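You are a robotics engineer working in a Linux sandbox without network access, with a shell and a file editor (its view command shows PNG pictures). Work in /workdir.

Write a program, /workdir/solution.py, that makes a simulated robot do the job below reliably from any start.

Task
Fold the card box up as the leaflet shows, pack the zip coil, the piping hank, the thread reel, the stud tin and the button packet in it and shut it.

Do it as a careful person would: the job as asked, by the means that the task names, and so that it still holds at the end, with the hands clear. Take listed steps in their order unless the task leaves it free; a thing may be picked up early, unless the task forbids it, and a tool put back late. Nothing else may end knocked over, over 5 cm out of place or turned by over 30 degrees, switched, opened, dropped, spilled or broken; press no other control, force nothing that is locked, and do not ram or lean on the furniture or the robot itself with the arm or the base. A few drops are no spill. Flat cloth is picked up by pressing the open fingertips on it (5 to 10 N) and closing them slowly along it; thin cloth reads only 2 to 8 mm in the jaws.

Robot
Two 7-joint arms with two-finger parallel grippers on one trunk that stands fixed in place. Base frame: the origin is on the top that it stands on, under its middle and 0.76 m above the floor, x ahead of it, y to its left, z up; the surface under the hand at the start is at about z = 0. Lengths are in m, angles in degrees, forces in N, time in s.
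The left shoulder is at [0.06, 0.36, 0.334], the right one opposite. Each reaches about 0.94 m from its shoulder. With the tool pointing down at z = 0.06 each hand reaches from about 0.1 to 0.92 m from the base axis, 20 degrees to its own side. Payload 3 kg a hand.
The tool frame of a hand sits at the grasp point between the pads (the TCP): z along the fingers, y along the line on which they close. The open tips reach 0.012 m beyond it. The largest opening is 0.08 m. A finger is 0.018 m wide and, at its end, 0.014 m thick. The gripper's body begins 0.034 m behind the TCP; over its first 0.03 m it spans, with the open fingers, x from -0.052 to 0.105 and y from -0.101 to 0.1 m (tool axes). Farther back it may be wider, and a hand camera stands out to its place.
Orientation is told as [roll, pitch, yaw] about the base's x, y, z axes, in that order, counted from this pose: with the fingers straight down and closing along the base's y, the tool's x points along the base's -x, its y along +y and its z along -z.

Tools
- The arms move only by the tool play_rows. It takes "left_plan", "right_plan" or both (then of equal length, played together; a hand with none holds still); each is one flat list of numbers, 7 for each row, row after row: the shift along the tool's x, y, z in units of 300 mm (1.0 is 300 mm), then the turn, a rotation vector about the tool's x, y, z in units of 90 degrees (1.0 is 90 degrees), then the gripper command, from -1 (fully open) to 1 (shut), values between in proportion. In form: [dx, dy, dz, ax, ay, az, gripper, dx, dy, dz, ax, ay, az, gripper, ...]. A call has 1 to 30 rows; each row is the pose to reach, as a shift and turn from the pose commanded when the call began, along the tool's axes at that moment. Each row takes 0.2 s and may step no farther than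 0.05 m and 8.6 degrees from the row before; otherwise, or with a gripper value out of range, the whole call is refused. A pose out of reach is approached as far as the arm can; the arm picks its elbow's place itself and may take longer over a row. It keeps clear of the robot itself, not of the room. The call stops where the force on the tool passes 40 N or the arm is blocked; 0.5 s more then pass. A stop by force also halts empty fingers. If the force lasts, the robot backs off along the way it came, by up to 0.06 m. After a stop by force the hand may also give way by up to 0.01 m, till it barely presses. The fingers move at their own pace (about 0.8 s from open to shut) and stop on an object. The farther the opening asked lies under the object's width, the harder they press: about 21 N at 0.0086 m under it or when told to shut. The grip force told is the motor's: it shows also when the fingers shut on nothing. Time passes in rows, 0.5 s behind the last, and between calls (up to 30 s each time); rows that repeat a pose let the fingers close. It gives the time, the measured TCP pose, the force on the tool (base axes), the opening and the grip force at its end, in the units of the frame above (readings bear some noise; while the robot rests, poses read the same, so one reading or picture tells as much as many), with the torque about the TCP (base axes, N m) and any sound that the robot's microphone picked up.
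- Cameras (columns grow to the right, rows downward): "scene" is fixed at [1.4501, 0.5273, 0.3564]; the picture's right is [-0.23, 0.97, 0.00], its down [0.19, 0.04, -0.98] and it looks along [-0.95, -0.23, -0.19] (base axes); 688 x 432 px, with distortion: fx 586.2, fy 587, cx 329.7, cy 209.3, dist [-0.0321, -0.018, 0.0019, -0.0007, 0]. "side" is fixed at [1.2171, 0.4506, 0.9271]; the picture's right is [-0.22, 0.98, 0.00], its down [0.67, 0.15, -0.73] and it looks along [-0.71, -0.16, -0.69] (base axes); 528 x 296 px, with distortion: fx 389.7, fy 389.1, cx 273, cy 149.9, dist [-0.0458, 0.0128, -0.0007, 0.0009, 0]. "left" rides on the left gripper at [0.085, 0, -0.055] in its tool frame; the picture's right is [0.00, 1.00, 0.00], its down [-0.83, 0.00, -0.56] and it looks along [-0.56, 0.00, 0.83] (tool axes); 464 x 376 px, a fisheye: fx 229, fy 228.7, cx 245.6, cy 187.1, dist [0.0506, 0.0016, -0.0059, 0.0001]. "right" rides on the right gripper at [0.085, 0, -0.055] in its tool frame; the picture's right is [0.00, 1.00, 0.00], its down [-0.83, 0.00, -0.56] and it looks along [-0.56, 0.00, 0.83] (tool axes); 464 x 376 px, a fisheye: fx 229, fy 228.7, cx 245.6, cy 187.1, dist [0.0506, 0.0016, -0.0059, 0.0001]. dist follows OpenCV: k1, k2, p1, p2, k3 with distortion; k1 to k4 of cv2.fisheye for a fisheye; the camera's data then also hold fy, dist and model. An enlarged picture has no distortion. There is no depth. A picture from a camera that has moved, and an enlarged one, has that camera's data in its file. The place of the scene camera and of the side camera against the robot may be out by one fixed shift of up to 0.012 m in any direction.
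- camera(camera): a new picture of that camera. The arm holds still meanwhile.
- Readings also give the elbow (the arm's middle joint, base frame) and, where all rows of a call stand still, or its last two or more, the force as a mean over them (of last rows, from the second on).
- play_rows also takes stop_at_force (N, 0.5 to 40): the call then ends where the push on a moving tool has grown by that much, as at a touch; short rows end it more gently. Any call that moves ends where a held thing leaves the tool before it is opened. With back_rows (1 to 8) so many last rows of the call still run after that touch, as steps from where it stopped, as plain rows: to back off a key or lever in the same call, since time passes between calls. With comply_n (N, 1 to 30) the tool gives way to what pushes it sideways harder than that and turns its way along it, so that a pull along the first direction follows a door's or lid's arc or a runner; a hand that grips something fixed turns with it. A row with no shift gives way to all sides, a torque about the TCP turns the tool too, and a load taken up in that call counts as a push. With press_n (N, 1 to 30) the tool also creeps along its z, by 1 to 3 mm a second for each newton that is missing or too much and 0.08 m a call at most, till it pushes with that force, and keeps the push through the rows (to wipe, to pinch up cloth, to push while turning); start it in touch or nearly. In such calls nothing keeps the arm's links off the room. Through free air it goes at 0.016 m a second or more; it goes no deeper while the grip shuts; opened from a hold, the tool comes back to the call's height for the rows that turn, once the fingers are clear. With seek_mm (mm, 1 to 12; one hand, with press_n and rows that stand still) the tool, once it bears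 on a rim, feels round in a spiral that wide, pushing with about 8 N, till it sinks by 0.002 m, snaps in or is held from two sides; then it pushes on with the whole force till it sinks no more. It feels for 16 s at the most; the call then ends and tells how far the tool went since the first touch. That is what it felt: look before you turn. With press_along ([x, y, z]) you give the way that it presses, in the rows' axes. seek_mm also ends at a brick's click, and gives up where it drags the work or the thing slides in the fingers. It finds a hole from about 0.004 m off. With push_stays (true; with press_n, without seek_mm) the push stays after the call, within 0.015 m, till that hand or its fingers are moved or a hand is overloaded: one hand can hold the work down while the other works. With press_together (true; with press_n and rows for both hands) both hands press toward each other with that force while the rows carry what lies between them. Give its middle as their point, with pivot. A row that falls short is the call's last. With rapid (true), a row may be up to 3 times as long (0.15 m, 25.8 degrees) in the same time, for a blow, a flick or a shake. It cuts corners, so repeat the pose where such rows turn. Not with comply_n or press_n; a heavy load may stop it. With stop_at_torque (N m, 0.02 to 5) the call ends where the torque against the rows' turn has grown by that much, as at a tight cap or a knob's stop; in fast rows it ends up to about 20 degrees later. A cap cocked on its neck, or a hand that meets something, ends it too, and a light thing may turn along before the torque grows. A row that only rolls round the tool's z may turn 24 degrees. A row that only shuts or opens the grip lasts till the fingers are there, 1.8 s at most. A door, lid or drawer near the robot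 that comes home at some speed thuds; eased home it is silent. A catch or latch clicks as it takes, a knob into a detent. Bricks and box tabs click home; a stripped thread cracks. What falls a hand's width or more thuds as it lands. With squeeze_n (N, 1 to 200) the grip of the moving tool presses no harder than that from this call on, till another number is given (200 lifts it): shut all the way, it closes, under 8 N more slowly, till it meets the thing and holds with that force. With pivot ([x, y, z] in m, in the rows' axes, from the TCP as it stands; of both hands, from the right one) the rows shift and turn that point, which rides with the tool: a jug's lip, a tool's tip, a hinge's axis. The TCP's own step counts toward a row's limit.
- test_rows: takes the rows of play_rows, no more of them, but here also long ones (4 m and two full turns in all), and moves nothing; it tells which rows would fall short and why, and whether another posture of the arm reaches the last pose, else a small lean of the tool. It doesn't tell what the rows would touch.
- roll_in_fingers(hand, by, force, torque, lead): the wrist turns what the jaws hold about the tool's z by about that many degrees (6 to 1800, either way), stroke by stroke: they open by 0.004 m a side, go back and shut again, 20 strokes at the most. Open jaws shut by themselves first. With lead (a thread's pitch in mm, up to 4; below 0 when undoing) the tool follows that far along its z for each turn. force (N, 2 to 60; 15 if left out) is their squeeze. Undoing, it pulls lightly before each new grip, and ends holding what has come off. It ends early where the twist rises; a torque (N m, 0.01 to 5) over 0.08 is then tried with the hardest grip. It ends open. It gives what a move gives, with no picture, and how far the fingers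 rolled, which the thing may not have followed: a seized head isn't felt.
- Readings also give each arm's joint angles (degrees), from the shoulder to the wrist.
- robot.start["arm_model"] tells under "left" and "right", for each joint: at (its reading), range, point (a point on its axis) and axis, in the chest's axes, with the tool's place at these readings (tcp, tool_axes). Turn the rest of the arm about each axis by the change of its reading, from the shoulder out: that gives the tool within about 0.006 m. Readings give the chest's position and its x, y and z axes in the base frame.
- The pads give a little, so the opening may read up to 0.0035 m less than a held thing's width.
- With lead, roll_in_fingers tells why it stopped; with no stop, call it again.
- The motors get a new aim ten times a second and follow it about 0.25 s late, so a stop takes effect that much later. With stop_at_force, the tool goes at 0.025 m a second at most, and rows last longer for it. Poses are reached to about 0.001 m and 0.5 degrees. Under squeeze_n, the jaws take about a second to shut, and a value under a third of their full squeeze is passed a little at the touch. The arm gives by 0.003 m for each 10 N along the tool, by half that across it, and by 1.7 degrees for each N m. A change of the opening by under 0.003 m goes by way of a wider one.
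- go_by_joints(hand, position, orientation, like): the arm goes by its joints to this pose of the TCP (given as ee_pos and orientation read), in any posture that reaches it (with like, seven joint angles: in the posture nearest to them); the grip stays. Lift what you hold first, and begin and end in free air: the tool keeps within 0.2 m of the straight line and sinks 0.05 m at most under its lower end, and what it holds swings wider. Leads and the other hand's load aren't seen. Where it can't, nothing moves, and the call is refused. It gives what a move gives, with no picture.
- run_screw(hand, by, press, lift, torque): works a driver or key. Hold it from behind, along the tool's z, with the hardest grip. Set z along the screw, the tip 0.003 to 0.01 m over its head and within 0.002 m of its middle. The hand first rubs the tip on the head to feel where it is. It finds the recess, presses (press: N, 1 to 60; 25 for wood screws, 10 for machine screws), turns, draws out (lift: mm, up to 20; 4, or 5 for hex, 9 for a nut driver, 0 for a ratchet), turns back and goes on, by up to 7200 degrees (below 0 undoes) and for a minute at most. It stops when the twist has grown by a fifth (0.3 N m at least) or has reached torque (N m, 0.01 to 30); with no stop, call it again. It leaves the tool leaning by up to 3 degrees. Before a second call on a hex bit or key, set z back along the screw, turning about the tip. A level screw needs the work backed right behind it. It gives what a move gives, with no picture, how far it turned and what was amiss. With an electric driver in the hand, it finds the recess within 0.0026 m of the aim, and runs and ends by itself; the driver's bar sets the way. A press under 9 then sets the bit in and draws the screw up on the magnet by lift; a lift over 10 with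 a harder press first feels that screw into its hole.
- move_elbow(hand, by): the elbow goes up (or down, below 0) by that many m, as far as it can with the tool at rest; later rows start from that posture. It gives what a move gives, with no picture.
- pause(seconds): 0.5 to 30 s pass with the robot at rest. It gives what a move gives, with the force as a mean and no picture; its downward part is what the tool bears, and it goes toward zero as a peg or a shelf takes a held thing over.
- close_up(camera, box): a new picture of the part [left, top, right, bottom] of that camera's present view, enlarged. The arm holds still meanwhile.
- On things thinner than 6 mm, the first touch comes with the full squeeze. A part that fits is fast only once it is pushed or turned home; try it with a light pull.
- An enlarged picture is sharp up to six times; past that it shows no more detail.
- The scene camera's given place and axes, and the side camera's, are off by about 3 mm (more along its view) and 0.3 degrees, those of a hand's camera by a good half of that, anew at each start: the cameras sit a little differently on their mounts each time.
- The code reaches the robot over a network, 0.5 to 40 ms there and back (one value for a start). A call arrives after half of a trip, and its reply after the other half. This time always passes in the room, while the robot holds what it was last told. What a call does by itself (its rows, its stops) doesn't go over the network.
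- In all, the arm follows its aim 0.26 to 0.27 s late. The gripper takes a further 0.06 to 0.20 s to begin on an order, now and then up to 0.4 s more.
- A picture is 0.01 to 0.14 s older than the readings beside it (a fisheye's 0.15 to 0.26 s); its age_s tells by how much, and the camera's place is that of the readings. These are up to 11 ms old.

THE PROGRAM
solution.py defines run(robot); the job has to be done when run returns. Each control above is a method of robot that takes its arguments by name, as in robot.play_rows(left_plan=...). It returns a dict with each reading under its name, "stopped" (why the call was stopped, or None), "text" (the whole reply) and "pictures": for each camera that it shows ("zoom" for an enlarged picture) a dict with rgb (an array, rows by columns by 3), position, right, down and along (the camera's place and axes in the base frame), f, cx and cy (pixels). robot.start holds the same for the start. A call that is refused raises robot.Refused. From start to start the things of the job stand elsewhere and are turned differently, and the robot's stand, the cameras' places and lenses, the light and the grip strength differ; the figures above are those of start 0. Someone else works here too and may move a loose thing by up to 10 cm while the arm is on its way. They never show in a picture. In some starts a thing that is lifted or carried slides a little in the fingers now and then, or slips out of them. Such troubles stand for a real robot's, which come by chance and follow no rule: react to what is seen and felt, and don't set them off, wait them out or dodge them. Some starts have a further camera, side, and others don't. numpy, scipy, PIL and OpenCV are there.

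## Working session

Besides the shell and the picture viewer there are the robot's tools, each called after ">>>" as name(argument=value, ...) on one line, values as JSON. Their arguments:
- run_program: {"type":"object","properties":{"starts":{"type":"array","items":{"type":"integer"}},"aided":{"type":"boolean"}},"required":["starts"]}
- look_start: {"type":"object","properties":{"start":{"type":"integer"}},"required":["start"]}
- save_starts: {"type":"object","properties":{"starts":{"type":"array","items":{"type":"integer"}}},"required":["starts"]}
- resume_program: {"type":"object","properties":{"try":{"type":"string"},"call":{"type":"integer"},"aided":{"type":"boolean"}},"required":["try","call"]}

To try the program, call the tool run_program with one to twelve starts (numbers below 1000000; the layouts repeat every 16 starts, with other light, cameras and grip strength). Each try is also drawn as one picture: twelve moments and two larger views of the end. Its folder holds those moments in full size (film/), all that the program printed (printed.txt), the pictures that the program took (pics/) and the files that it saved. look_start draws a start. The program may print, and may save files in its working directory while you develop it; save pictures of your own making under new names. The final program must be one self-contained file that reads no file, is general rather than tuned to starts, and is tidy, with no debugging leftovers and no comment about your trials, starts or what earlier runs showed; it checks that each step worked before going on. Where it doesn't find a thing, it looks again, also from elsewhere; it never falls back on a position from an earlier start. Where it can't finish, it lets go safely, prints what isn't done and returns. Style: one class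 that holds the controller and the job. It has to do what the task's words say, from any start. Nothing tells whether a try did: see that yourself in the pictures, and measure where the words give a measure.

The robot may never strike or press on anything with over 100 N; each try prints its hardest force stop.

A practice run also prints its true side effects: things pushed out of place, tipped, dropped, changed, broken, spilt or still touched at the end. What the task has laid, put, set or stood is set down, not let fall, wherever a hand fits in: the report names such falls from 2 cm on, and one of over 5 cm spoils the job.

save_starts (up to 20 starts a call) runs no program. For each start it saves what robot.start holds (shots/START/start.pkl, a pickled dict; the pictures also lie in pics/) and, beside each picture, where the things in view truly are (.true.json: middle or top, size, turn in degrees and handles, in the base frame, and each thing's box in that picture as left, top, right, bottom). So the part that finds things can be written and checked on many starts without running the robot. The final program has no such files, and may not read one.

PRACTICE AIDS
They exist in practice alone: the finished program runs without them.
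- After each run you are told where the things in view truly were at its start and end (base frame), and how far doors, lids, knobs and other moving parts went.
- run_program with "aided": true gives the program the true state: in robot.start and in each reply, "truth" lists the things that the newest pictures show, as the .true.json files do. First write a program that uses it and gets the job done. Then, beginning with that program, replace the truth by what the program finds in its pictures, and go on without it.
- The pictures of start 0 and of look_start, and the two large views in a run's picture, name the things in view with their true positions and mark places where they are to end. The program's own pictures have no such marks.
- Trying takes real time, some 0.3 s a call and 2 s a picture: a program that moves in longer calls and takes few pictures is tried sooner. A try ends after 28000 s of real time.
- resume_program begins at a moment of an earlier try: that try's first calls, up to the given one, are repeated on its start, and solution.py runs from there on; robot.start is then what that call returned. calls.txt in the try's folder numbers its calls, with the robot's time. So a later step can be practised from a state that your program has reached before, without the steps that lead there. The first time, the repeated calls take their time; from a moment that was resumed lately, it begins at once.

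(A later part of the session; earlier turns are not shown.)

```bash
cd /workdir && cat src/1_arm.py src/2_card.py
```

```text
"""Folds a card mailer box as its leaflet shows, packs five sewing notions in it and shuts it.

The box has its own frame: origin under the middle of its floor, X from the lid towards the front wall, Y towards the
right side, Z up. Its place on the table is (x, y, yaw). Every fold is described in that frame as a list of options
for the hand that works and for the hand that holds the card down. The controller looks for a place at which both arms
can carry out one pair of options, slides the box there, folds, and checks the result in its pictures.
"""
import contextlib
import functools
import itertools
import re

import cv2
import numpy as np
from scipy import linalg, sparse
from scipy.sparse.csgraph import dijkstra
from scipy.spatial.transform import Rotation

X, Y, Z = np.eye(3)
HANDS = ("left", "right")
OTHER = {"left": "right", "right": "left"}
DOWN = np.diag([-1.0, 1.0, -1.0])


# ---------------------------------------------------------------------------------------------------------- geometry

def turn(axis, degrees):
    x, y, z = axis
    k = np.array([[0, -z, y], [z, 0, -x], [-y, x, 0]]) / (x * x + y * y + z * z) ** 0.5
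    a = np.radians(degrees)
    return np.eye(3) + np.sin(a) * k + (1 - np.cos(a)) * k @ k


def cross(a, b):
    return a[..., [1, 2, 0]] * b[..., [2, 0, 1]] - a[..., [2, 0, 1]] * b[..., [1, 2, 0]]


def dot(a, b):
    return np.einsum("...i,...i", a, b)


def norm(a):
    return np.sqrt(dot(a, a))


def unit(a):
    return a / norm(a)[..., None]


def block_distance(points, block):
    """Signed distance of points from a block (rotation, shift, low corner, high corner)."""
    rotation, shift, low, high = block
    x, y, z = np.abs(rotation.T @ (points - shift).reshape(-1, 3).T - (low + high)[:, None] / 2) - (high - low)[:, None] / 2
    outside = np.sqrt(np.maximum(x, 0) ** 2 + np.maximum(y, 0) ** 2 + np.maximum(z, 0) ** 2)
    return (outside + np.minimum(np.maximum(np.maximum(x, y), z), 0)).reshape(points.shape[:-1])


def sphere_gap(a, a_radii, b, b_radii):
    """Least distance between two sets of spheres, less what the robot itself keeps between its parts."""
    square = (a * a).sum(-1)[..., :, None] + (b * b).sum(-1)[..., None, :] - 2 * a @ np.swapaxes(b, -1, -2)
    return (np.sqrt(np.maximum(square, 0)) - a_radii[:, None] - b_radii).min((-1, -2)) - 0.022


def place_frame(place):
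    return turn(Z, place[2]), np.array([place[0], place[1], 0.0])


def place_span(a, b):
    """How far apart two places are, a turn counted by the way that the walls make."""
    d = np.abs(np.asarray(a) - b)
    return np.hypot(d[..., 0], d[..., 1]) + 0.002 * d[..., 2]


def place_line(a, b, step):
    return a + (b - a) * np.linspace(0, 1, int(place_span(a, b) / step) + 2)[:, None]


# -------------------------------------------------------------------------------------------------------------- arms

LINK_A = (0, 0, 0, 0.0825, -0.0825, 0, 0.088)
LINK_D = (0.333, 0, 0.316, 0, 0.384, 0, 0)
LINK_TWIST = np.radians([0, -90, 90, 90, -90, 90, 90])
TOOL = np.array([[-1, 0, 0, 0], [0, -1, 0, 0], [0, 0, 1, 0.207], [0, 0, 0, 1]])
FOOT = {"left": np.array([0.06, 0.36, 0.001]), "right": np.array([0.06, -0.36, 0.001])}
SIGNS = {"left": np.array([-1, 1, -1, -1, -1, -1, -1]), "right": np.array([1, 1, 1, -1, 1, -1, 1])}
OFFSETS = np.array([0, 0, 0, 0, 0, 180, 0])
LIMITS = {hand: np.radians([[-164, -99, -164, -174, -164, 1, low], [164, 99, 164, -6, 164, 213, low + 328]])
          for hand, low in (("left", -119), ("right", -209))}
PARKED = {"left": np.radians([(35, -25, 0, -135, 0, 110, 30), (75, -20, 0, -125, 0, 105, 60), (0, -15, 0, -105, 0, 90, 0)]),
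          "right": np.radians([(30, -25, 0, -115, 0, 90, 0), (45, -20, 0, -95, 0, 75, 0), (0, -30, 0, -115, 0, 85, 0)])}

# Spheres that cover the right arm (link, x, y, z, radius); link 7 is the hand. The left arm is its mirror image.
SPHERES = np.array(
    [(0, 0, -.08, 0, .055), (0, 0, -.03, 0, .06), (0, 0, 0, -.12, .06), (0, 0, 0, -.17, .06),
     (1, 0, 0, .03, .055), (1, 0, 0, .08, .055), (1, 0, -.06, .03, .055), (1, 0, -.12, 0, .055), (1, 0, -.17, 0, .055),
     (2, 0, 0, -.06, .05), (2, 0, 0, -.1, .06), (2, .08, .06, 0, .052), (2, .08, .02, 0, .052),
     (3, 0, 0, .02, .052), (3, 0, 0, .06, .052), (3, -.08, .095, 0, .055), (3, -.08, .06, 0, .052),
     (4, 0, .03, 0, .05), (4, 0, .082, 0, .05), (4, 0, 0, -.22, .052), (4, 0, .052, -.18, .04), (4, 0, .08, -.14, .032),
     (4, 0, .087, -.1, .032), (4, 0, .093, -.055, .034),
     (5, 0, 0, .009, .05), (5, .088, .035, 0, .045), (5, .088, 0, 0, .045), (5, .088, -.03, 0, .045),
     (7, 0, 0, -.127, .045), (7, .085, 0, -.06, .024), (7, .055, 0, -.085, .022), (7, -.034, 0, -.055, .021)]
    + [(7, 0, y, z, .028) for y in (-.078, -.04, 0, .04, .078) for z in (-.055, -.08)])
LINK = SPHERES[:, 0].astype(int)
RADII = SPHERES[:, 4].astype(np.float32)
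SHOULDER, ARM, WRIST, PALM = LINK <= 1, LINK >= 2, LINK >= 4, LINK == 7
MIRROR = np.where(((LINK % 2 == 0) | PALM)[:, None], [1, -1, 1], [1, 1, -1])
SPHERE_MAP = {hand: np.einsum("nk,nj->kjn", np.eye(8)[LINK], np.c_[SPHERES[:, 1:4] * mirror, np.ones(len(LINK))])
              .reshape(32, -1).astype(np.float32) for hand, mirror in (("left", MIRROR), ("right", 1))}


def joint_frames(hand, joints):
    """The frames of the seven links and of the tool, for any stack of postures."""
    joints = np.asarray(joints)
    links = np.zeros(joints.shape + (4, 4))
    c, s, ca, sa = np.cos(joints), np.sin(joints), np.cos(LINK_TWIST), np.sin(LINK_TWIST)
    links[..., 0, 0], links[..., 0, 1], links[..., 0, 3], links[..., 3, 3] = c, -s, LINK_A, 1
    links[..., 1, 0], links[..., 1, 1], links[..., 1, 2], links[..., 1, 3] = s * ca, c * ca, -sa, -sa * LINK_D
    links[..., 2, 0], links[..., 2, 1], links[..., 2, 2], links[..., 2, 3] = s * sa, c * sa, ca, ca * LINK_D
    links[..., 0, :3, 3] += FOOT[hand]
    frames = list(itertools.accumulate(np.moveaxis(links, -3, 0), np.matmul))
    return np.stack(frames + [frames[-1] @ TOOL], -3)


def arm_spheres(hand, joints):
    rows = np.swapaxes(joint_frames(hand, joints)[..., :3, :], -2, -3).astype(np.float32)
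    return np.swapaxes((rows.reshape(-1, 32) @ SPHERE_MAP[hand]).reshape(*rows.shape[:-2], -1), -1, -2)


def tip_spheres(points, rotations, width):
    """Spheres of 0.014 m radius round the fingers."""
    local = np.array([(0, side * (width / 2 + out), z) for side in (1, -1) for out, z in ((0.006, 0.0), (0.013, -0.02))])
    return points[..., None, :] + local @ np.swapaxes(rotations, -1, -2)


def solve_arm(hand, points, rotations, step):
    """Postures that reach the poses, for angles of the last joint `step` degrees apart, with the index of their pose."""
    low, high = LIMITS[hand]
    grid, inwards = np.arange(low[6], high[6], np.radians(step)), FOOT[hand] + 0.333 * Z - points + 0.207 * rotations[..., 2]
    in_plane = np.arctan2(-dot(rotations[..., 1], inwards), dot(rotations[..., 0], inwards))
    index, q7 = np.repeat(np.arange(len(points)), len(grid)), (grid + (in_plane[:, None] - low[6]) % np.radians(step)).ravel()
    x7, y7, z7 = -rotations[index, :, 0], -rotations[index, :, 1], rotations[index, :, 2]
    c7, s7 = np.cos(q7)[:, None], np.sin(q7)[:, None]
    x6, y6, z6 = c7 * x7 - s7 * y7, -z7, s7 * x7 + c7 * y7
    to_shoulder = FOOT[hand] + 0.333 * Z - (points[index] - 0.207 * z7 - 0.088 * x6)
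    reach, upper, lower = norm(to_shoulder), np.hypot(0.316, 0.0825), np.hypot(0.384, 0.0825)
    found = []
    with np.errstate(invalid="ignore"):
        q4 = (np.arccos((upper ** 2 + lower ** 2 - reach ** 2) / (2 * upper * lower))
              + np.arctan2(0.316, 0.0825) + np.arctan2(0.384, 0.0825) - 2 * np.pi)
        lean = np.arctan2(0.0825, 0.384) + np.arccos((reach ** 2 + lower ** 2 - upper ** 2) / (2 * reach * lower))
        along, across = dot(to_shoulder, x6), dot(to_shoulder, y6)
        spread = np.arccos(-reach * np.cos(lean) / np.hypot(along, across))
        c4, s4 = np.cos(q4)[:, None], np.sin(q4)[:, None]
        for wrist in (1, -1):
            q6 = (np.arctan2(along, across) + wrist * spread + 0.5) % (2 * np.pi) - 0.5
            c6, s6 = np.cos(q6)[:, None], np.sin(q6)[:, None]
            z5, x5 = s6 * x6 + c6 * y6, c6 * x6 - s6 * y6
            x4 = unit(to_shoulder - dot(to_shoulder, z5)[:, None] * z5)
            q5 = np.arctan2(-dot(x5, cross(x4, z5)), dot(x5, x4))
            x3, z3 = c4 * x4 - s4 * z5, s4 * x4 + c4 * z5
            for shoulder in (1, -1):
                q1 = np.arctan2(shoulder * z3[:, 1], shoulder * z3[:, 0])
                z2 = np.stack([-np.sin(q1), np.cos(q1), 0 * q1], 1)
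                q3 = np.arctan2(dot(x3, z2), dot(x3, cross(z2, z3)))
                found.append(np.stack([q1, shoulder * np.arccos(z3[:, 2]), q3, q4, q5, q6, q7], 1))
    joints = np.vstack(found)
    good = ((joints > low) & (joints < high)).all(1) & (np.abs(joints[:, [0, 2, 4]]) < [2.0, 1.35, 2.2]).all(1)
    return joints[good], np.tile(index, 4)[good]


def follow(hand, joints, points, rotations):
    """Where rows take the postures on their way to the poses, and by how much they miss."""
    for _ in range(4):
        frames = joint_frames(hand, joints)
        axes, tool = frames[:, :7, :3, 2], frames[:, 7]
        jacobian = np.concatenate([cross(axes, tool[:, None, :3, 3] - frames[:, :7, :3, 3]), axes], 2)
        error = np.c_[points - tool[:, :3, 3], cross(np.swapaxes(tool[:, :3, :3], 1, 2), np.swapaxes(rotations, 1, 2)).sum(1) / 2]
        square = np.swapaxes(jacobian, 1, 2) @ jacobian + 1e-4 * np.eye(6)
        joints = joints + (jacobian @ np.linalg.solve(square, error[..., None]))[..., 0]
    return joints, np.abs(error).max(1)


# -------------------------------------------------------------------------------------------------------------- hand

TIP = 0.0123
PAD = 0.0145
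BODY = np.array(
    [(side * x, y, z) for y in np.linspace(-0.1, 0.1, 21) for side in (1, -1)
     for x, z in ((.006, -.0345), (.019, -.0345), (.023, -.046), (.026, -.06), (.027, -.08), (.028, -.105))]
    + [(0, y, z) for y in (-0.101, 0.101) for z in (-.046, -.06, -.08, -.1)]
    + [(x, y, z) for y in (-0.016, 0, 0.016) for x, z in ((-.052, -.045), (-.04, -.045), (-.052, -.06), (-.052, -.081), (.075, -.063),
                                                          (.096, -.049), (.11, -.069), (.06, -.077), (.04, -.087))])


def finger_points(width, step=0.0115):
    """Points on the two fingers at an opening, in the tool's frame."""
    points = []
    for z in np.arange(TIP, -0.0346, -step):
        outer = PAD + np.clip((-0.0055 - z) * 0.55, 0, 0.0105)
        inner, half = (0.0, 0.009) if z > -0.0056 else (outer - 0.011, 0.01)
        points += [(x, y, z) for x in (-half, half) for y in np.linspace(inner, outer, 4)] + [(0, outer, z)]
    points = np.array(points) + Y * width / 2
    return np.vstack([points, points * [1, -1, 1]])


SHUT_FINGERS = finger_points(0, 0.0015)


def lowest_point(points):
    """The middle of the lowest of the points."""
    bottom = points[:, 2].min()
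    return np.r_[points[points[:, 2] < bottom + 0.001, :2].mean(0), bottom]


def pointing_down(closing):
    return np.stack([cross(closing, -Z), closing, -Z], 1)


def leanings(yaws, pitches, rolls=(0,)):
    return [(turn(Z, yaw) @ DOWN @ turn(X, roll) @ turn(Y, pitch), abs(pitch) + abs(roll))
            for yaw in yaws for pitch in pitches for roll in rolls]


def above(point, height=0.115):
    return np.r_[point[:2], max(height, point[2] + 0.03)]


# -------------------------------------------------------------------------------------------------------------- card

def rectangle(x0, x1, y0, y1):
    return [(x0, y0), (x1, y0), (x1, y1), (x0, y1)]


def blank():
    """The panels of the flat blank, in mm: parent, a point of the crease, the way out from it, outline."""
    panels = {"floor": (None, (0, 0), (1, 0), rectangle(-86.5, 86.5, -101.5, 101.5)),
              "front wall": ("floor", (86.5, 0), (1, 0), rectangle(86.5, 139.5, -102.7, 102.7)),
              "wall top": ("front wall", (139.5, 0), (1, 0), rectangle(139.5, 146.5, -98, 98)),
              "inner wall": ("wall top", (146.5, 0), (1, 0), rectangle(146.5, 197, -96.3, 96.3)),
              "back wall": ("floor", (-86.5, 0), (-1, 0), rectangle(-139.5, -86.5, -102, 102)),
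              "lid": ("back wall", (-139.5, 0), (-1, 0), rectangle(-302.5, -139.5, -97.3, 97.3)),
              "tuck": ("lid", (-302.5, 0), (-1, 0), [(-302.5, -92), (-302.5, 92), (-348, 81.5), (-348, -81.5)])}
    for side, s in (("left", -1), ("right", 1)):
        panels[f"{side} side"] = ("floor", (0, 101.5 * s), (0, s), rectangle(-83.5, 83.5, 101.5 * s, 154 * s))
        outline = [(-146, 97.3), (-296, 97.3), (-279, 141.7), (-194, 141.7), (-169, 127.5), (-152, 112.5)]
        panels[f"{side} wing"] = ("lid", (-238, 97.3 * s), (0, s), [(x, y * s) for x, y in outline])
        for end, e in (("front", 1), ("back", -1)):
            outline = [(83.5, 105), (142.5, 105), (142.5, 142.2), (123.5, 152.2), (83.5, 152.2)]
            panels[f"{side} {end} ear"] = (f"{side} side", (83.5 * e, 128.7 * s), (e, 0), [(x * e, y * s) for x, y in outline])
    return {name: (parent, np.r_[point, 1.5] / 1000, np.r_[way, 0.0], np.array(outline) / 1000)
            for name, (parent, point, way, outline) in panels.items()}


PANELS = blank()
SIDES = ("left side", "right side")
CARD = 0.003
WALL = 0.053
BOUNDS = {name: (np.r_[outline.min(0), 0], np.r_[outline.max(0), CARD]) for name, (*_, outline) in PANELS.items()}
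# The front wall is raised by the edge of a panel farther out: the second crease and that panel.
CHAINS = {"front wall": ("wall top", "inner wall")}
SLOT_X, SLOT_SPAN = 0.0808, 0.074
EARS = ("left front ear", "right front ear", "left back ear", "right back ear")
# The folds in their order: how far the hand takes each, how the card then comes to rest, and the least that will do.
# The tuck is left springy, since it is its pressure on the inner wall that keeps the lid shut.
FOLDS = ([(name, 176, {name: 88}, 72) for name in SIDES] + [(name, 150, {name: 76}, 60) for name in EARS[:2]]
         + [(name, 125, {name: 90}, 83) for name in EARS[2:]]
         + [("front wall", 115, {"front wall": 44, "wall top": 13, "inner wall": 0}, 30),
            ("inner wall", 180, {"wall top": 82, "inner wall": 98, **dict.fromkeys(("front wall", *SIDES, *EARS[:2]), 90)}, 80),
            ("tuck", 118, {"tuck": 60}, 50), ("left wing", 182, {"left wing": 90}, 85), ("right wing", 182, {"right wing": 90}, 85),
            ("back wall", 74, {"back wall": 24}, 18)])
OVERFOLD, SPRUNG, LEAST = ({fold[0]: fold[i] for fold in FOLDS} for i in (1, 2, 3))
# How tuck, lid and back wall may stand after the lid has been worked on.
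LID_GUESSES = [(60, 0, 22), (55, 22, 45), (48, 46, 51), (48, 65, 80)]


def panel_frames(angles):
    """Rotation and shift of every panel in the box's frame."""
    frames = {}
    for name, (parent, point, way, _) in PANELS.items():
        if parent is None:
            frames[name] = np.eye(3), np.zeros(3)
        else:
< truncated lines 283-424 >
....1, 0.13, 0.16), (-0.015, 0, 0.015))}[name.split()[-1]]
    keys = (45, 90, (90 + goal) / 2)[:2 + (name in CHAINS)]
    keys = [angles[name]] + [key for key in keys if key > angles[name] + 5] + [goal]
    states = [flap_state(angles, name, key) for key in keys]
    blocks = [raised_blocks(state) for state in states]
    touched = [other for other in PANELS if name in (other, PANELS[other][0])] + list(CHAINS.get(name, ())) + ["tuck"]
    rotations = [(turn(out, lean) @ pointing_down(flip * axis), -0.0002 * abs(lean))
                 for flip in (1, -1) for lean in (-15, -8, 0, 8, 15)]
    if name not in CHAINS:
        rotations += [(turn(out, lean) @ pointing_down(flip * out), -0.0002 * abs(lean) - 0.008)
                      for flip in (1, -1) for lean in (-40, -30, -15, 0, 15, 30, 40)]
    pairs = []
    for along in alongs:
        options = []
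        for (upright, merit), lean in itertools.product(rotations, (0, 15, 32) if name in CHAINS else (0,) if name in SIDES else (0, 15)):
            style = dict(upright=upright, along=along, lean=lean)
            poses = [flap_pose(angles, name, style, key) for key in keys]
            poses[0] = poses[0][0] + out * 0.006, poses[0][1]
            if np.isfinite([p for p, _ in poses]).all():
                room = min(hand_room(*pose, 0, b, touched) for pose, b in zip(poses, blocks))
                if room > 0.002:
                    options.append(option(poses + poses[-3:-2], merit + min(room, 0.01), style=style))
        held = [(*(point + axis * (along + aside) - out * back)[:2], -0.2 * abs(aside) - 0.05 * back) for back in backs for aside in asides]
        pairs.append((bundle(options), hold_options(held, states)))
    return dict(pairs=pairs, states=states + [flap_state(angles, name, angle) for angle in (20, 70) if angle > angles[name]],
                yaws=(50, 999) if PANELS[name][0] == "lid" else (-999, 999))


def ear_state(angles, name, angle, side_angle=85):
    return {**angles, name: angle, PANELS[name][0]: side_angle}


def ear_pose(angles, name, style, angle, side_angle=85):
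    """The pose of the hand that pinches an ear by its top edge and so also holds its side nearly upright."""
    side, point, way, _ = PANELS[name]
    (rotation, shift), up = panel_frames(ear_state(angles, name, angle, side_angle))[name], PANELS[side][2]
    axes = np.stack([cross(style["flip"] * Z, -up), style["flip"] * Z, -up], 1) @ turn(Y, style["lean"])
    return shift + rotation @ (point + 0.044 * way + 0.017 * up), rotation @ axes


def crimp_pose(name, style, ahead, inward):
    """The pose of jaws that straddle a side wall, so far ahead of a back ear's crease and so far inside the wall."""
    side, point, *_ = PANELS[name]
    return np.array([point[0] + ahead, 0, 0.042]) + PANELS[side][2] * (0.1015 - inward), ear_pose({}, name, style, 0, 90)[1]


def ear_job(angles, name):
    keys = np.linspace(min(angles[name], 80), OVERFOLD[name], 5)
    states = [ear_state(angles, name, key) for key in keys]
    blocks = [raised_blocks(state) for state in states]
    options = []
    for flip, lean in itertools.product((1, -1), (-14, 0, 14)):
        style = dict(flip=flip, lean=lean)
        poses = [ear_pose(angles, name, style, key) for key in keys]
        if name in EARS[2:]:
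            poses += [poses[2], crimp_pose(name, style, -0.04, 0.015), crimp_pose(name, style, 0.033, 0)]
        if min(hand_room(*pose, CARD, b, (name, PANELS[name][0])) for pose, b in zip(poses, blocks + blocks[2:])) > 0.002:
            options.append(option(poses + poses[-2 if name in EARS[2:] else -3:][:1], -0.0005 * abs(lean), style=style))
    hinge = crease(name, angles)[0][:2]
    flat = [x for x, panel in ((-0.22, "lid"), (-0.17, "lid"), (-0.115, "back wall"), (-0.05, "floor"), (0, "floor"), (0.05, "floor"),
                               (0.115, "front wall"), (0.17, "inner wall")) if panel not in blocks[0]]
    spots = [(x, y, 0) for x in flat for y in (-0.07, 0, 0.07) if 0.16 < norm(hinge - (x, y)) < 0.32]
    return dict(pairs=[(bundle(options, 0.05), hold_options(spots, states[::4], range(0, 360, 60)))], states=states[::2])


def jaw_pose(upright, along, x, z, width, tilt=0):
    """The pose of a hand across the front wall whose pad nearer the lid has its lower edge at (x, z); lengths in mm."""
    lean = turn(Y, -tilt)
    return (np.array([x, along, z]) + lean[:, 0] * width / 2) / 1000 + lean[:, 2] * TIP, lean @ upright


def squeeze_pose(upright, along, width, tilt):
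    """The pose of jaws whose outer pad backs the front wall. Tilted, they draw the inner wall upwards as they close."""
    c, s = np.cos(np.radians(tilt)), np.sin(np.radians(tilt))
    return jaw_pose(upright, along, 88 - width * c + 17.5 * s, 42 - width * s - 17.5 * c, width, tilt)


def roll_path(angles):
    """The way (x, z, opening) of the jaw that raises the front wall and takes the inner wall over the ears and down.

    It first presses close to the creases, so that the wall top's gives way before the inner wall's does.
    """
    over = [(76, 57, 64), (74, 55, 64), (54, 56, 64), (52, 45, 56), (52, 42, 39), (54, 30, 37), (58, 21, 33)]
    wall, top, inner = (angles[name] for name in ("front wall", "wall top", "inner wall"))
    if wall > 80 and top + inner > 135:
        return [(50, 66, 56), (50, 45, 50)] + over[-2:]
    walls, bends = np.radians(np.linspace(wall, 90, 6)), np.radians([0, top, top + inner])
    if top + inner < 35:
        x, z = 86.5 + np.cos(walls[:, None] + bends) @ (53, 7, 51) + 14.5, np.sin(walls[:, None] + bends) @ (53, 7, 51) - 17
        rise = [(x[0] + 12, z[0], 64), *zip(x, z, [64] * 6), (94, 78, 64), (87, 74, 64), (81, 68, 64)]
    else:
        a = np.c_[walls, walls + np.radians(min(top + 0.7 * inner, 95))]
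        x, z = 86.5 + np.cos(a) @ (53, 20) + 14.5, 1.5 + np.sin(a) @ (53, 20) + 1.5
        rise = [(x[0] + 12, z[0] + 10, 64), *zip(x, z, [64] * 6)][:-1]
    return rise + over


def roll_job(angles):
    path, options = roll_path(angles), []
    for flip, along in itertools.product((1, -1), (-20, 0, 20)):
        upright = pointing_down(flip * X)
        poses = [jaw_pose(upright, along, *path[i]) for i in (0, len(path) // 3, -4)]
        poses += [squeeze_pose(upright, along, 41, 22), jaw_pose(upright, along, 83.5, 10, 0)]
        options.append(option(poses, -abs(along) * 0.0001, along=along))
    state = flap_state(angles, "front wall", 180)
    spots = [(x, y, 0.05 * x - 0.1 * abs(y)) for x in (-0.23, -0.17, -0.115) for y in (-0.06, 0, 0.06)]
    return dict(pairs=[(bundle(options, 0.064), hold_options(spots, [state]))], states=[state], pressed=(0.09,))


def lift_pose(angles, wing, style, angle):
    """The pose of the hand that lifts the lid by a wing, which may turn in its jaws."""
    rotation, shift = panel_frames({**angles, "back wall": angle, "lid": 0, wing: 90})[wing]
    lean = np.interp(angle, [0, OVERFOLD["back wall"]], style["leans"])
    return shift + rotation @ (PANELS[wing][1] + 0.042 * PANELS[wing][2] - 0.035 * X), turn(Y, lean) @ pointing_down(style["flip"] * Y)


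def lift_job(angles):
    """Raising the back wall with the lid; the holder stands on the side of the wing that is lifted if it can."""
    keys = np.linspace(angles["back wall"], OVERFOLD["back wall"], 4)
    states = [{**angles, "back wall": key} for key in keys]
    pairs = []
    for wing, y in (("left wing", -0.1015), ("right wing", 0.1015)):
        options = []
        for flip, leans in itertools.product((1, -1), itertools.product((-25, -10, 5), (19, 26))):
            style = dict(flip=flip, leans=leans)
            poses = [lift_pose(angles, wing, style, key) for key in keys]
            if min(hand_room(*pose, CARD, raised_blocks(state), (wing,)) for pose, state in zip(poses, states)) > 0.002:
                options.append(option(poses + poses[1:2], -0.0001 * leans[0], style=style, wing=wing))
        spots = [(x, y, -0.1 * x) for x in (-0.025, -0.005, 0.015)] + [(x, -y, -0.1 * x - 0.006) for x in (-0.025, -0.005)]
        pairs.append((bundle(options, 0.04), clamp_options(states, spots)))
    return {"pairs": pairs, "states": states, "moves with the lid": True}


def fold_job(angles, name):
    special = {"inner wall": roll_job, "back wall": lift_job}
    return special[name](angles) if name in special else (ear_job if name in EARS else flap_job)(angles, name)


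def lid_spot(wall, lid, tilt, radius, ahead, up):
    """Where (x, z, tilt) the open hand is when its point so far ahead of the rear pad and up meets the lid at a radius."""
    rotation, shift = panel_frames({"back wall": wall, "lid": lid})["lid"]
    x, _, z = 1000 * shift + rotation @ (-139.5 - radius, 0, 0) - turn(Y, -tilt) @ (ahead, 0, up)
    return x, max(z, 6), tilt


def hook_spot(lid, x=-89.5, z=44):
    """Where the open hand is whose rear finger backs the back wall while its front finger keeps the lid at an angle."""
    a = np.radians(lid)
    return x, z, 90 - lid + np.degrees(np.arcsin((1.5 + (54.5 - z) * np.sin(a) + (x + 86.5) * np.cos(a)) / 80))


def lid_slope(angles):
    """The angle at which the lid's edge stands, seen from the crease of the back wall."""
    a = np.radians([angles["back wall"], angles["back wall"] + angles["lid"]])
    return np.degrees(np.arctan2(np.sin(a) @ (53, 165), np.cos(a) @ (53, 165)))


def raising_path(angles):
    """The end of the hand's body raises lid and back wall; the front finger breaks the lid's crease and slides up the lid.

    Where that crease is soft already, the back wall lags behind, so the finger first gets under it and sets it upright.
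    """
    path = []
    for wall in np.linspace(np.clip(lid_slope(angles) - 8, 18, 74), 90, 19):
        tilt = np.clip(1.1 * (wall - 21), 0, 43)
        radius, up = (165.5, 66) if wall + tilt < 90 else (np.interp(wall + tilt, [90, 133], [146, 128]), 47)
        path.append(lid_spot(wall, 0, tilt, radius, 140, up))
    if angles["lid"] < 10:
        path += [lid_spot(90, lid, 43, 62, 94.5, 0) for lid in (6, 12, 18)]
    else:
        path += [(-220, 6, 18), (-198, 6, 19), (-175, 6, 26), lid_spot(90, 44, 31, 8, 94.5, 0), lid_spot(90, 44, 38, 40, 94.5, 0)]
    behind_tuck = 1000 * card_rim(angles)[:, 0].min() - 154
    return [(min(path[0][0] - 12, behind_tuck), *path[0][1:])] + path + [hook_spot(48)]


# The other hand first keeps the box from sliding, then pushes the tuck's edge over the inner wall with the end of its body.
BRACING = [(126, 14, 0), (112.5, 14, 0)]
TUCKING = [(182, 45, 0)] + [(122.7 + 50.5 * np.sin(a), max(62.6 + 50.5 * np.cos(a), 13.2), 0) for a in np.radians(np.linspace(113, 168, 8))]


def shut_pose(style, x, z, tilt):
    return jaw_pose(*style, x, z, 80, tilt)


def shut_job(angles):
    pairs, path = [], raising_path(angles)
    for along in (0, -35, 35):
        styles = [(pointing_down(flip * X), along) for flip in (1, -1)]
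        pair = []
        for spots in ([path[i] for i in (0, 6, 11, 19, 20, -1)] + [hook_spot(65), hook_spot(76)], [BRACING[1], TUCKING[-1], TUCKING[0]]):
            poses = [[shut_pose(style, *spot) for spot in spots] for style in styles]
            pair.append(bundle([dict(poses=[(above(p[0][0], 0.175 if spots[0][0] < 0 else 0.115), p[0][1])] + p, style=style,
                                     merit=-0.0001 * abs(along)) for p, style in zip(poses, styles)], 0.08))
        pairs.append(pair)
    states = [angles] + [{**angles, "back wall": wall, "lid": lid} for wall, lid in ((55, 0), (90, 0), (90, 16), (90, 32), (90, 48))]
    return {"pairs": pairs, "states": states, "pressed": (-0.06, 0.07), "moves with the lid": True}


# What is packed, in order: its width between the jaws, its other side (None if it is round), its height, its spot in the box.
GOODS = {"thread reel": (0.038, None, 0.028, (-0.001, 0.012)),
         "piping hank": (0.052, 0.066, 0.024, (-0.037, -0.043)),
         "button packet": (0.055, 0.040, 0.024, (-0.048, 0.041)),
         "zip coil": (0.050, None, 0.026, (0.041, -0.043)),
         "stud tin": (0.050, None, 0.022, (0.041, 0.043))}
GRIP_HEIGHT = 0.024


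def thing_distance(points, name, place):
    """How far points lie from a thing's side."""
    width, length = GOODS[name][:2]
    local = (points[:, :2] - place[:2]) @ turn(Z, place[2])[:2, :2]
    return norm(np.maximum(np.abs(local) - (length / 2, width / 2), 0)) if length else norm(local) - width / 2


def pack_job(angles, name, packed):
    """Setting a thing down in the box. Only the left hand reaches all of the tray; near its own foot it has to lean."""
    width, length, height, spot = GOODS[name]
    options, blocks = [], raised_blocks(angles)
    for other in packed:
        half = np.array([GOODS[other][1] or GOODS[other][0], GOODS[other][0], 0]) / 2
        blocks[other] = np.eye(3), np.r_[GOODS[other][3], CARD], -half, half + Z * GOODS[other][2]
    foot = np.array([(x * (length or 0.8 * width) / 2, y * width / 2, -GRIP_HEIGHT) for x in (1, -1) for y in (1, -1)])
    for flip, pitch, roll in itertools.product((1, -1), (0, -14, 14), (0, -10, 10, -19, 19)):
        tilt = turn(X, roll) @ turn(Y, pitch)
        rotation, point = tilt @ pointing_down(flip * Y), np.r_[spot, CARD] - tilt[2] @ foot[(foot @ tilt[2]).argmin()] * Z
        point[:2] += tilt[:2, 2] * (GRIP_HEIGHT - height / 2)
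        rooms = [hand_room(point + Z * rise, rotation, width + 0.009, blocks, packed) for rise in (0, 0.003, 0.045, 0.09)]
        if min(rooms[1:]) > 0.002:
            options.append(option([(point + Z * 0.003 * (rooms[0] < 0.002), rotation)], -0.0008 * np.hypot(pitch, roll)))
    return dict(pairs=[(bundle(options, 0.06), None)], states=[angles], hands=("left",), yaws=(-115, 115))


def grip_options(angles):
    """Grips by which the box can be slid: across the two slots while it is flat, then on a wall."""
    grips, firm = [], angles["inner wall"] > 80
    if max(angles["left side"], angles["right side"]) < 55:
        for rotation, lean in leanings((0, 180), (-42, -33, 33, 42)):
            point = np.array([SLOT_X, 0, CARD]) - lowest_point(finger_points(0.079, 0.003) @ rotation.T)
            grips.append(dict(pose=(point, rotation), merit=0, panels=("floor",), width=0.079))
    for name in [side for side in SIDES if angles[side] >= 55] + (["front wall"] if firm else []):
        point, axis, out, _ = crease(name, angles)
        inwards, panels = turn(axis, 0 if firm else 2.5), (name,) if name in SIDES else (name, *CHAINS[name], *EARS[:2])
        point = point + inwards @ Z * (0.047 if firm else 0.042) - out * 0.0035 * (name in CHAINS)
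        for along, flip, lean in itertools.product((-0.04, 0, 0.04), (1, -1), (-30, -15, 0, 15, 30)):
            grips.append(dict(pose=(point + axis * along - Z * 0.0001 * firm * abs(lean), inwards @ turn(out, lean) @ pointing_down(flip * out)),
                              merit=-0.0002 * abs(lean), panels=panels, width=0.04))
    blocks = raised_blocks(angles)
    return [g for g in grips if hand_room(*g["pose"], g["width"], blocks, g["panels"]) > 0.002]
```

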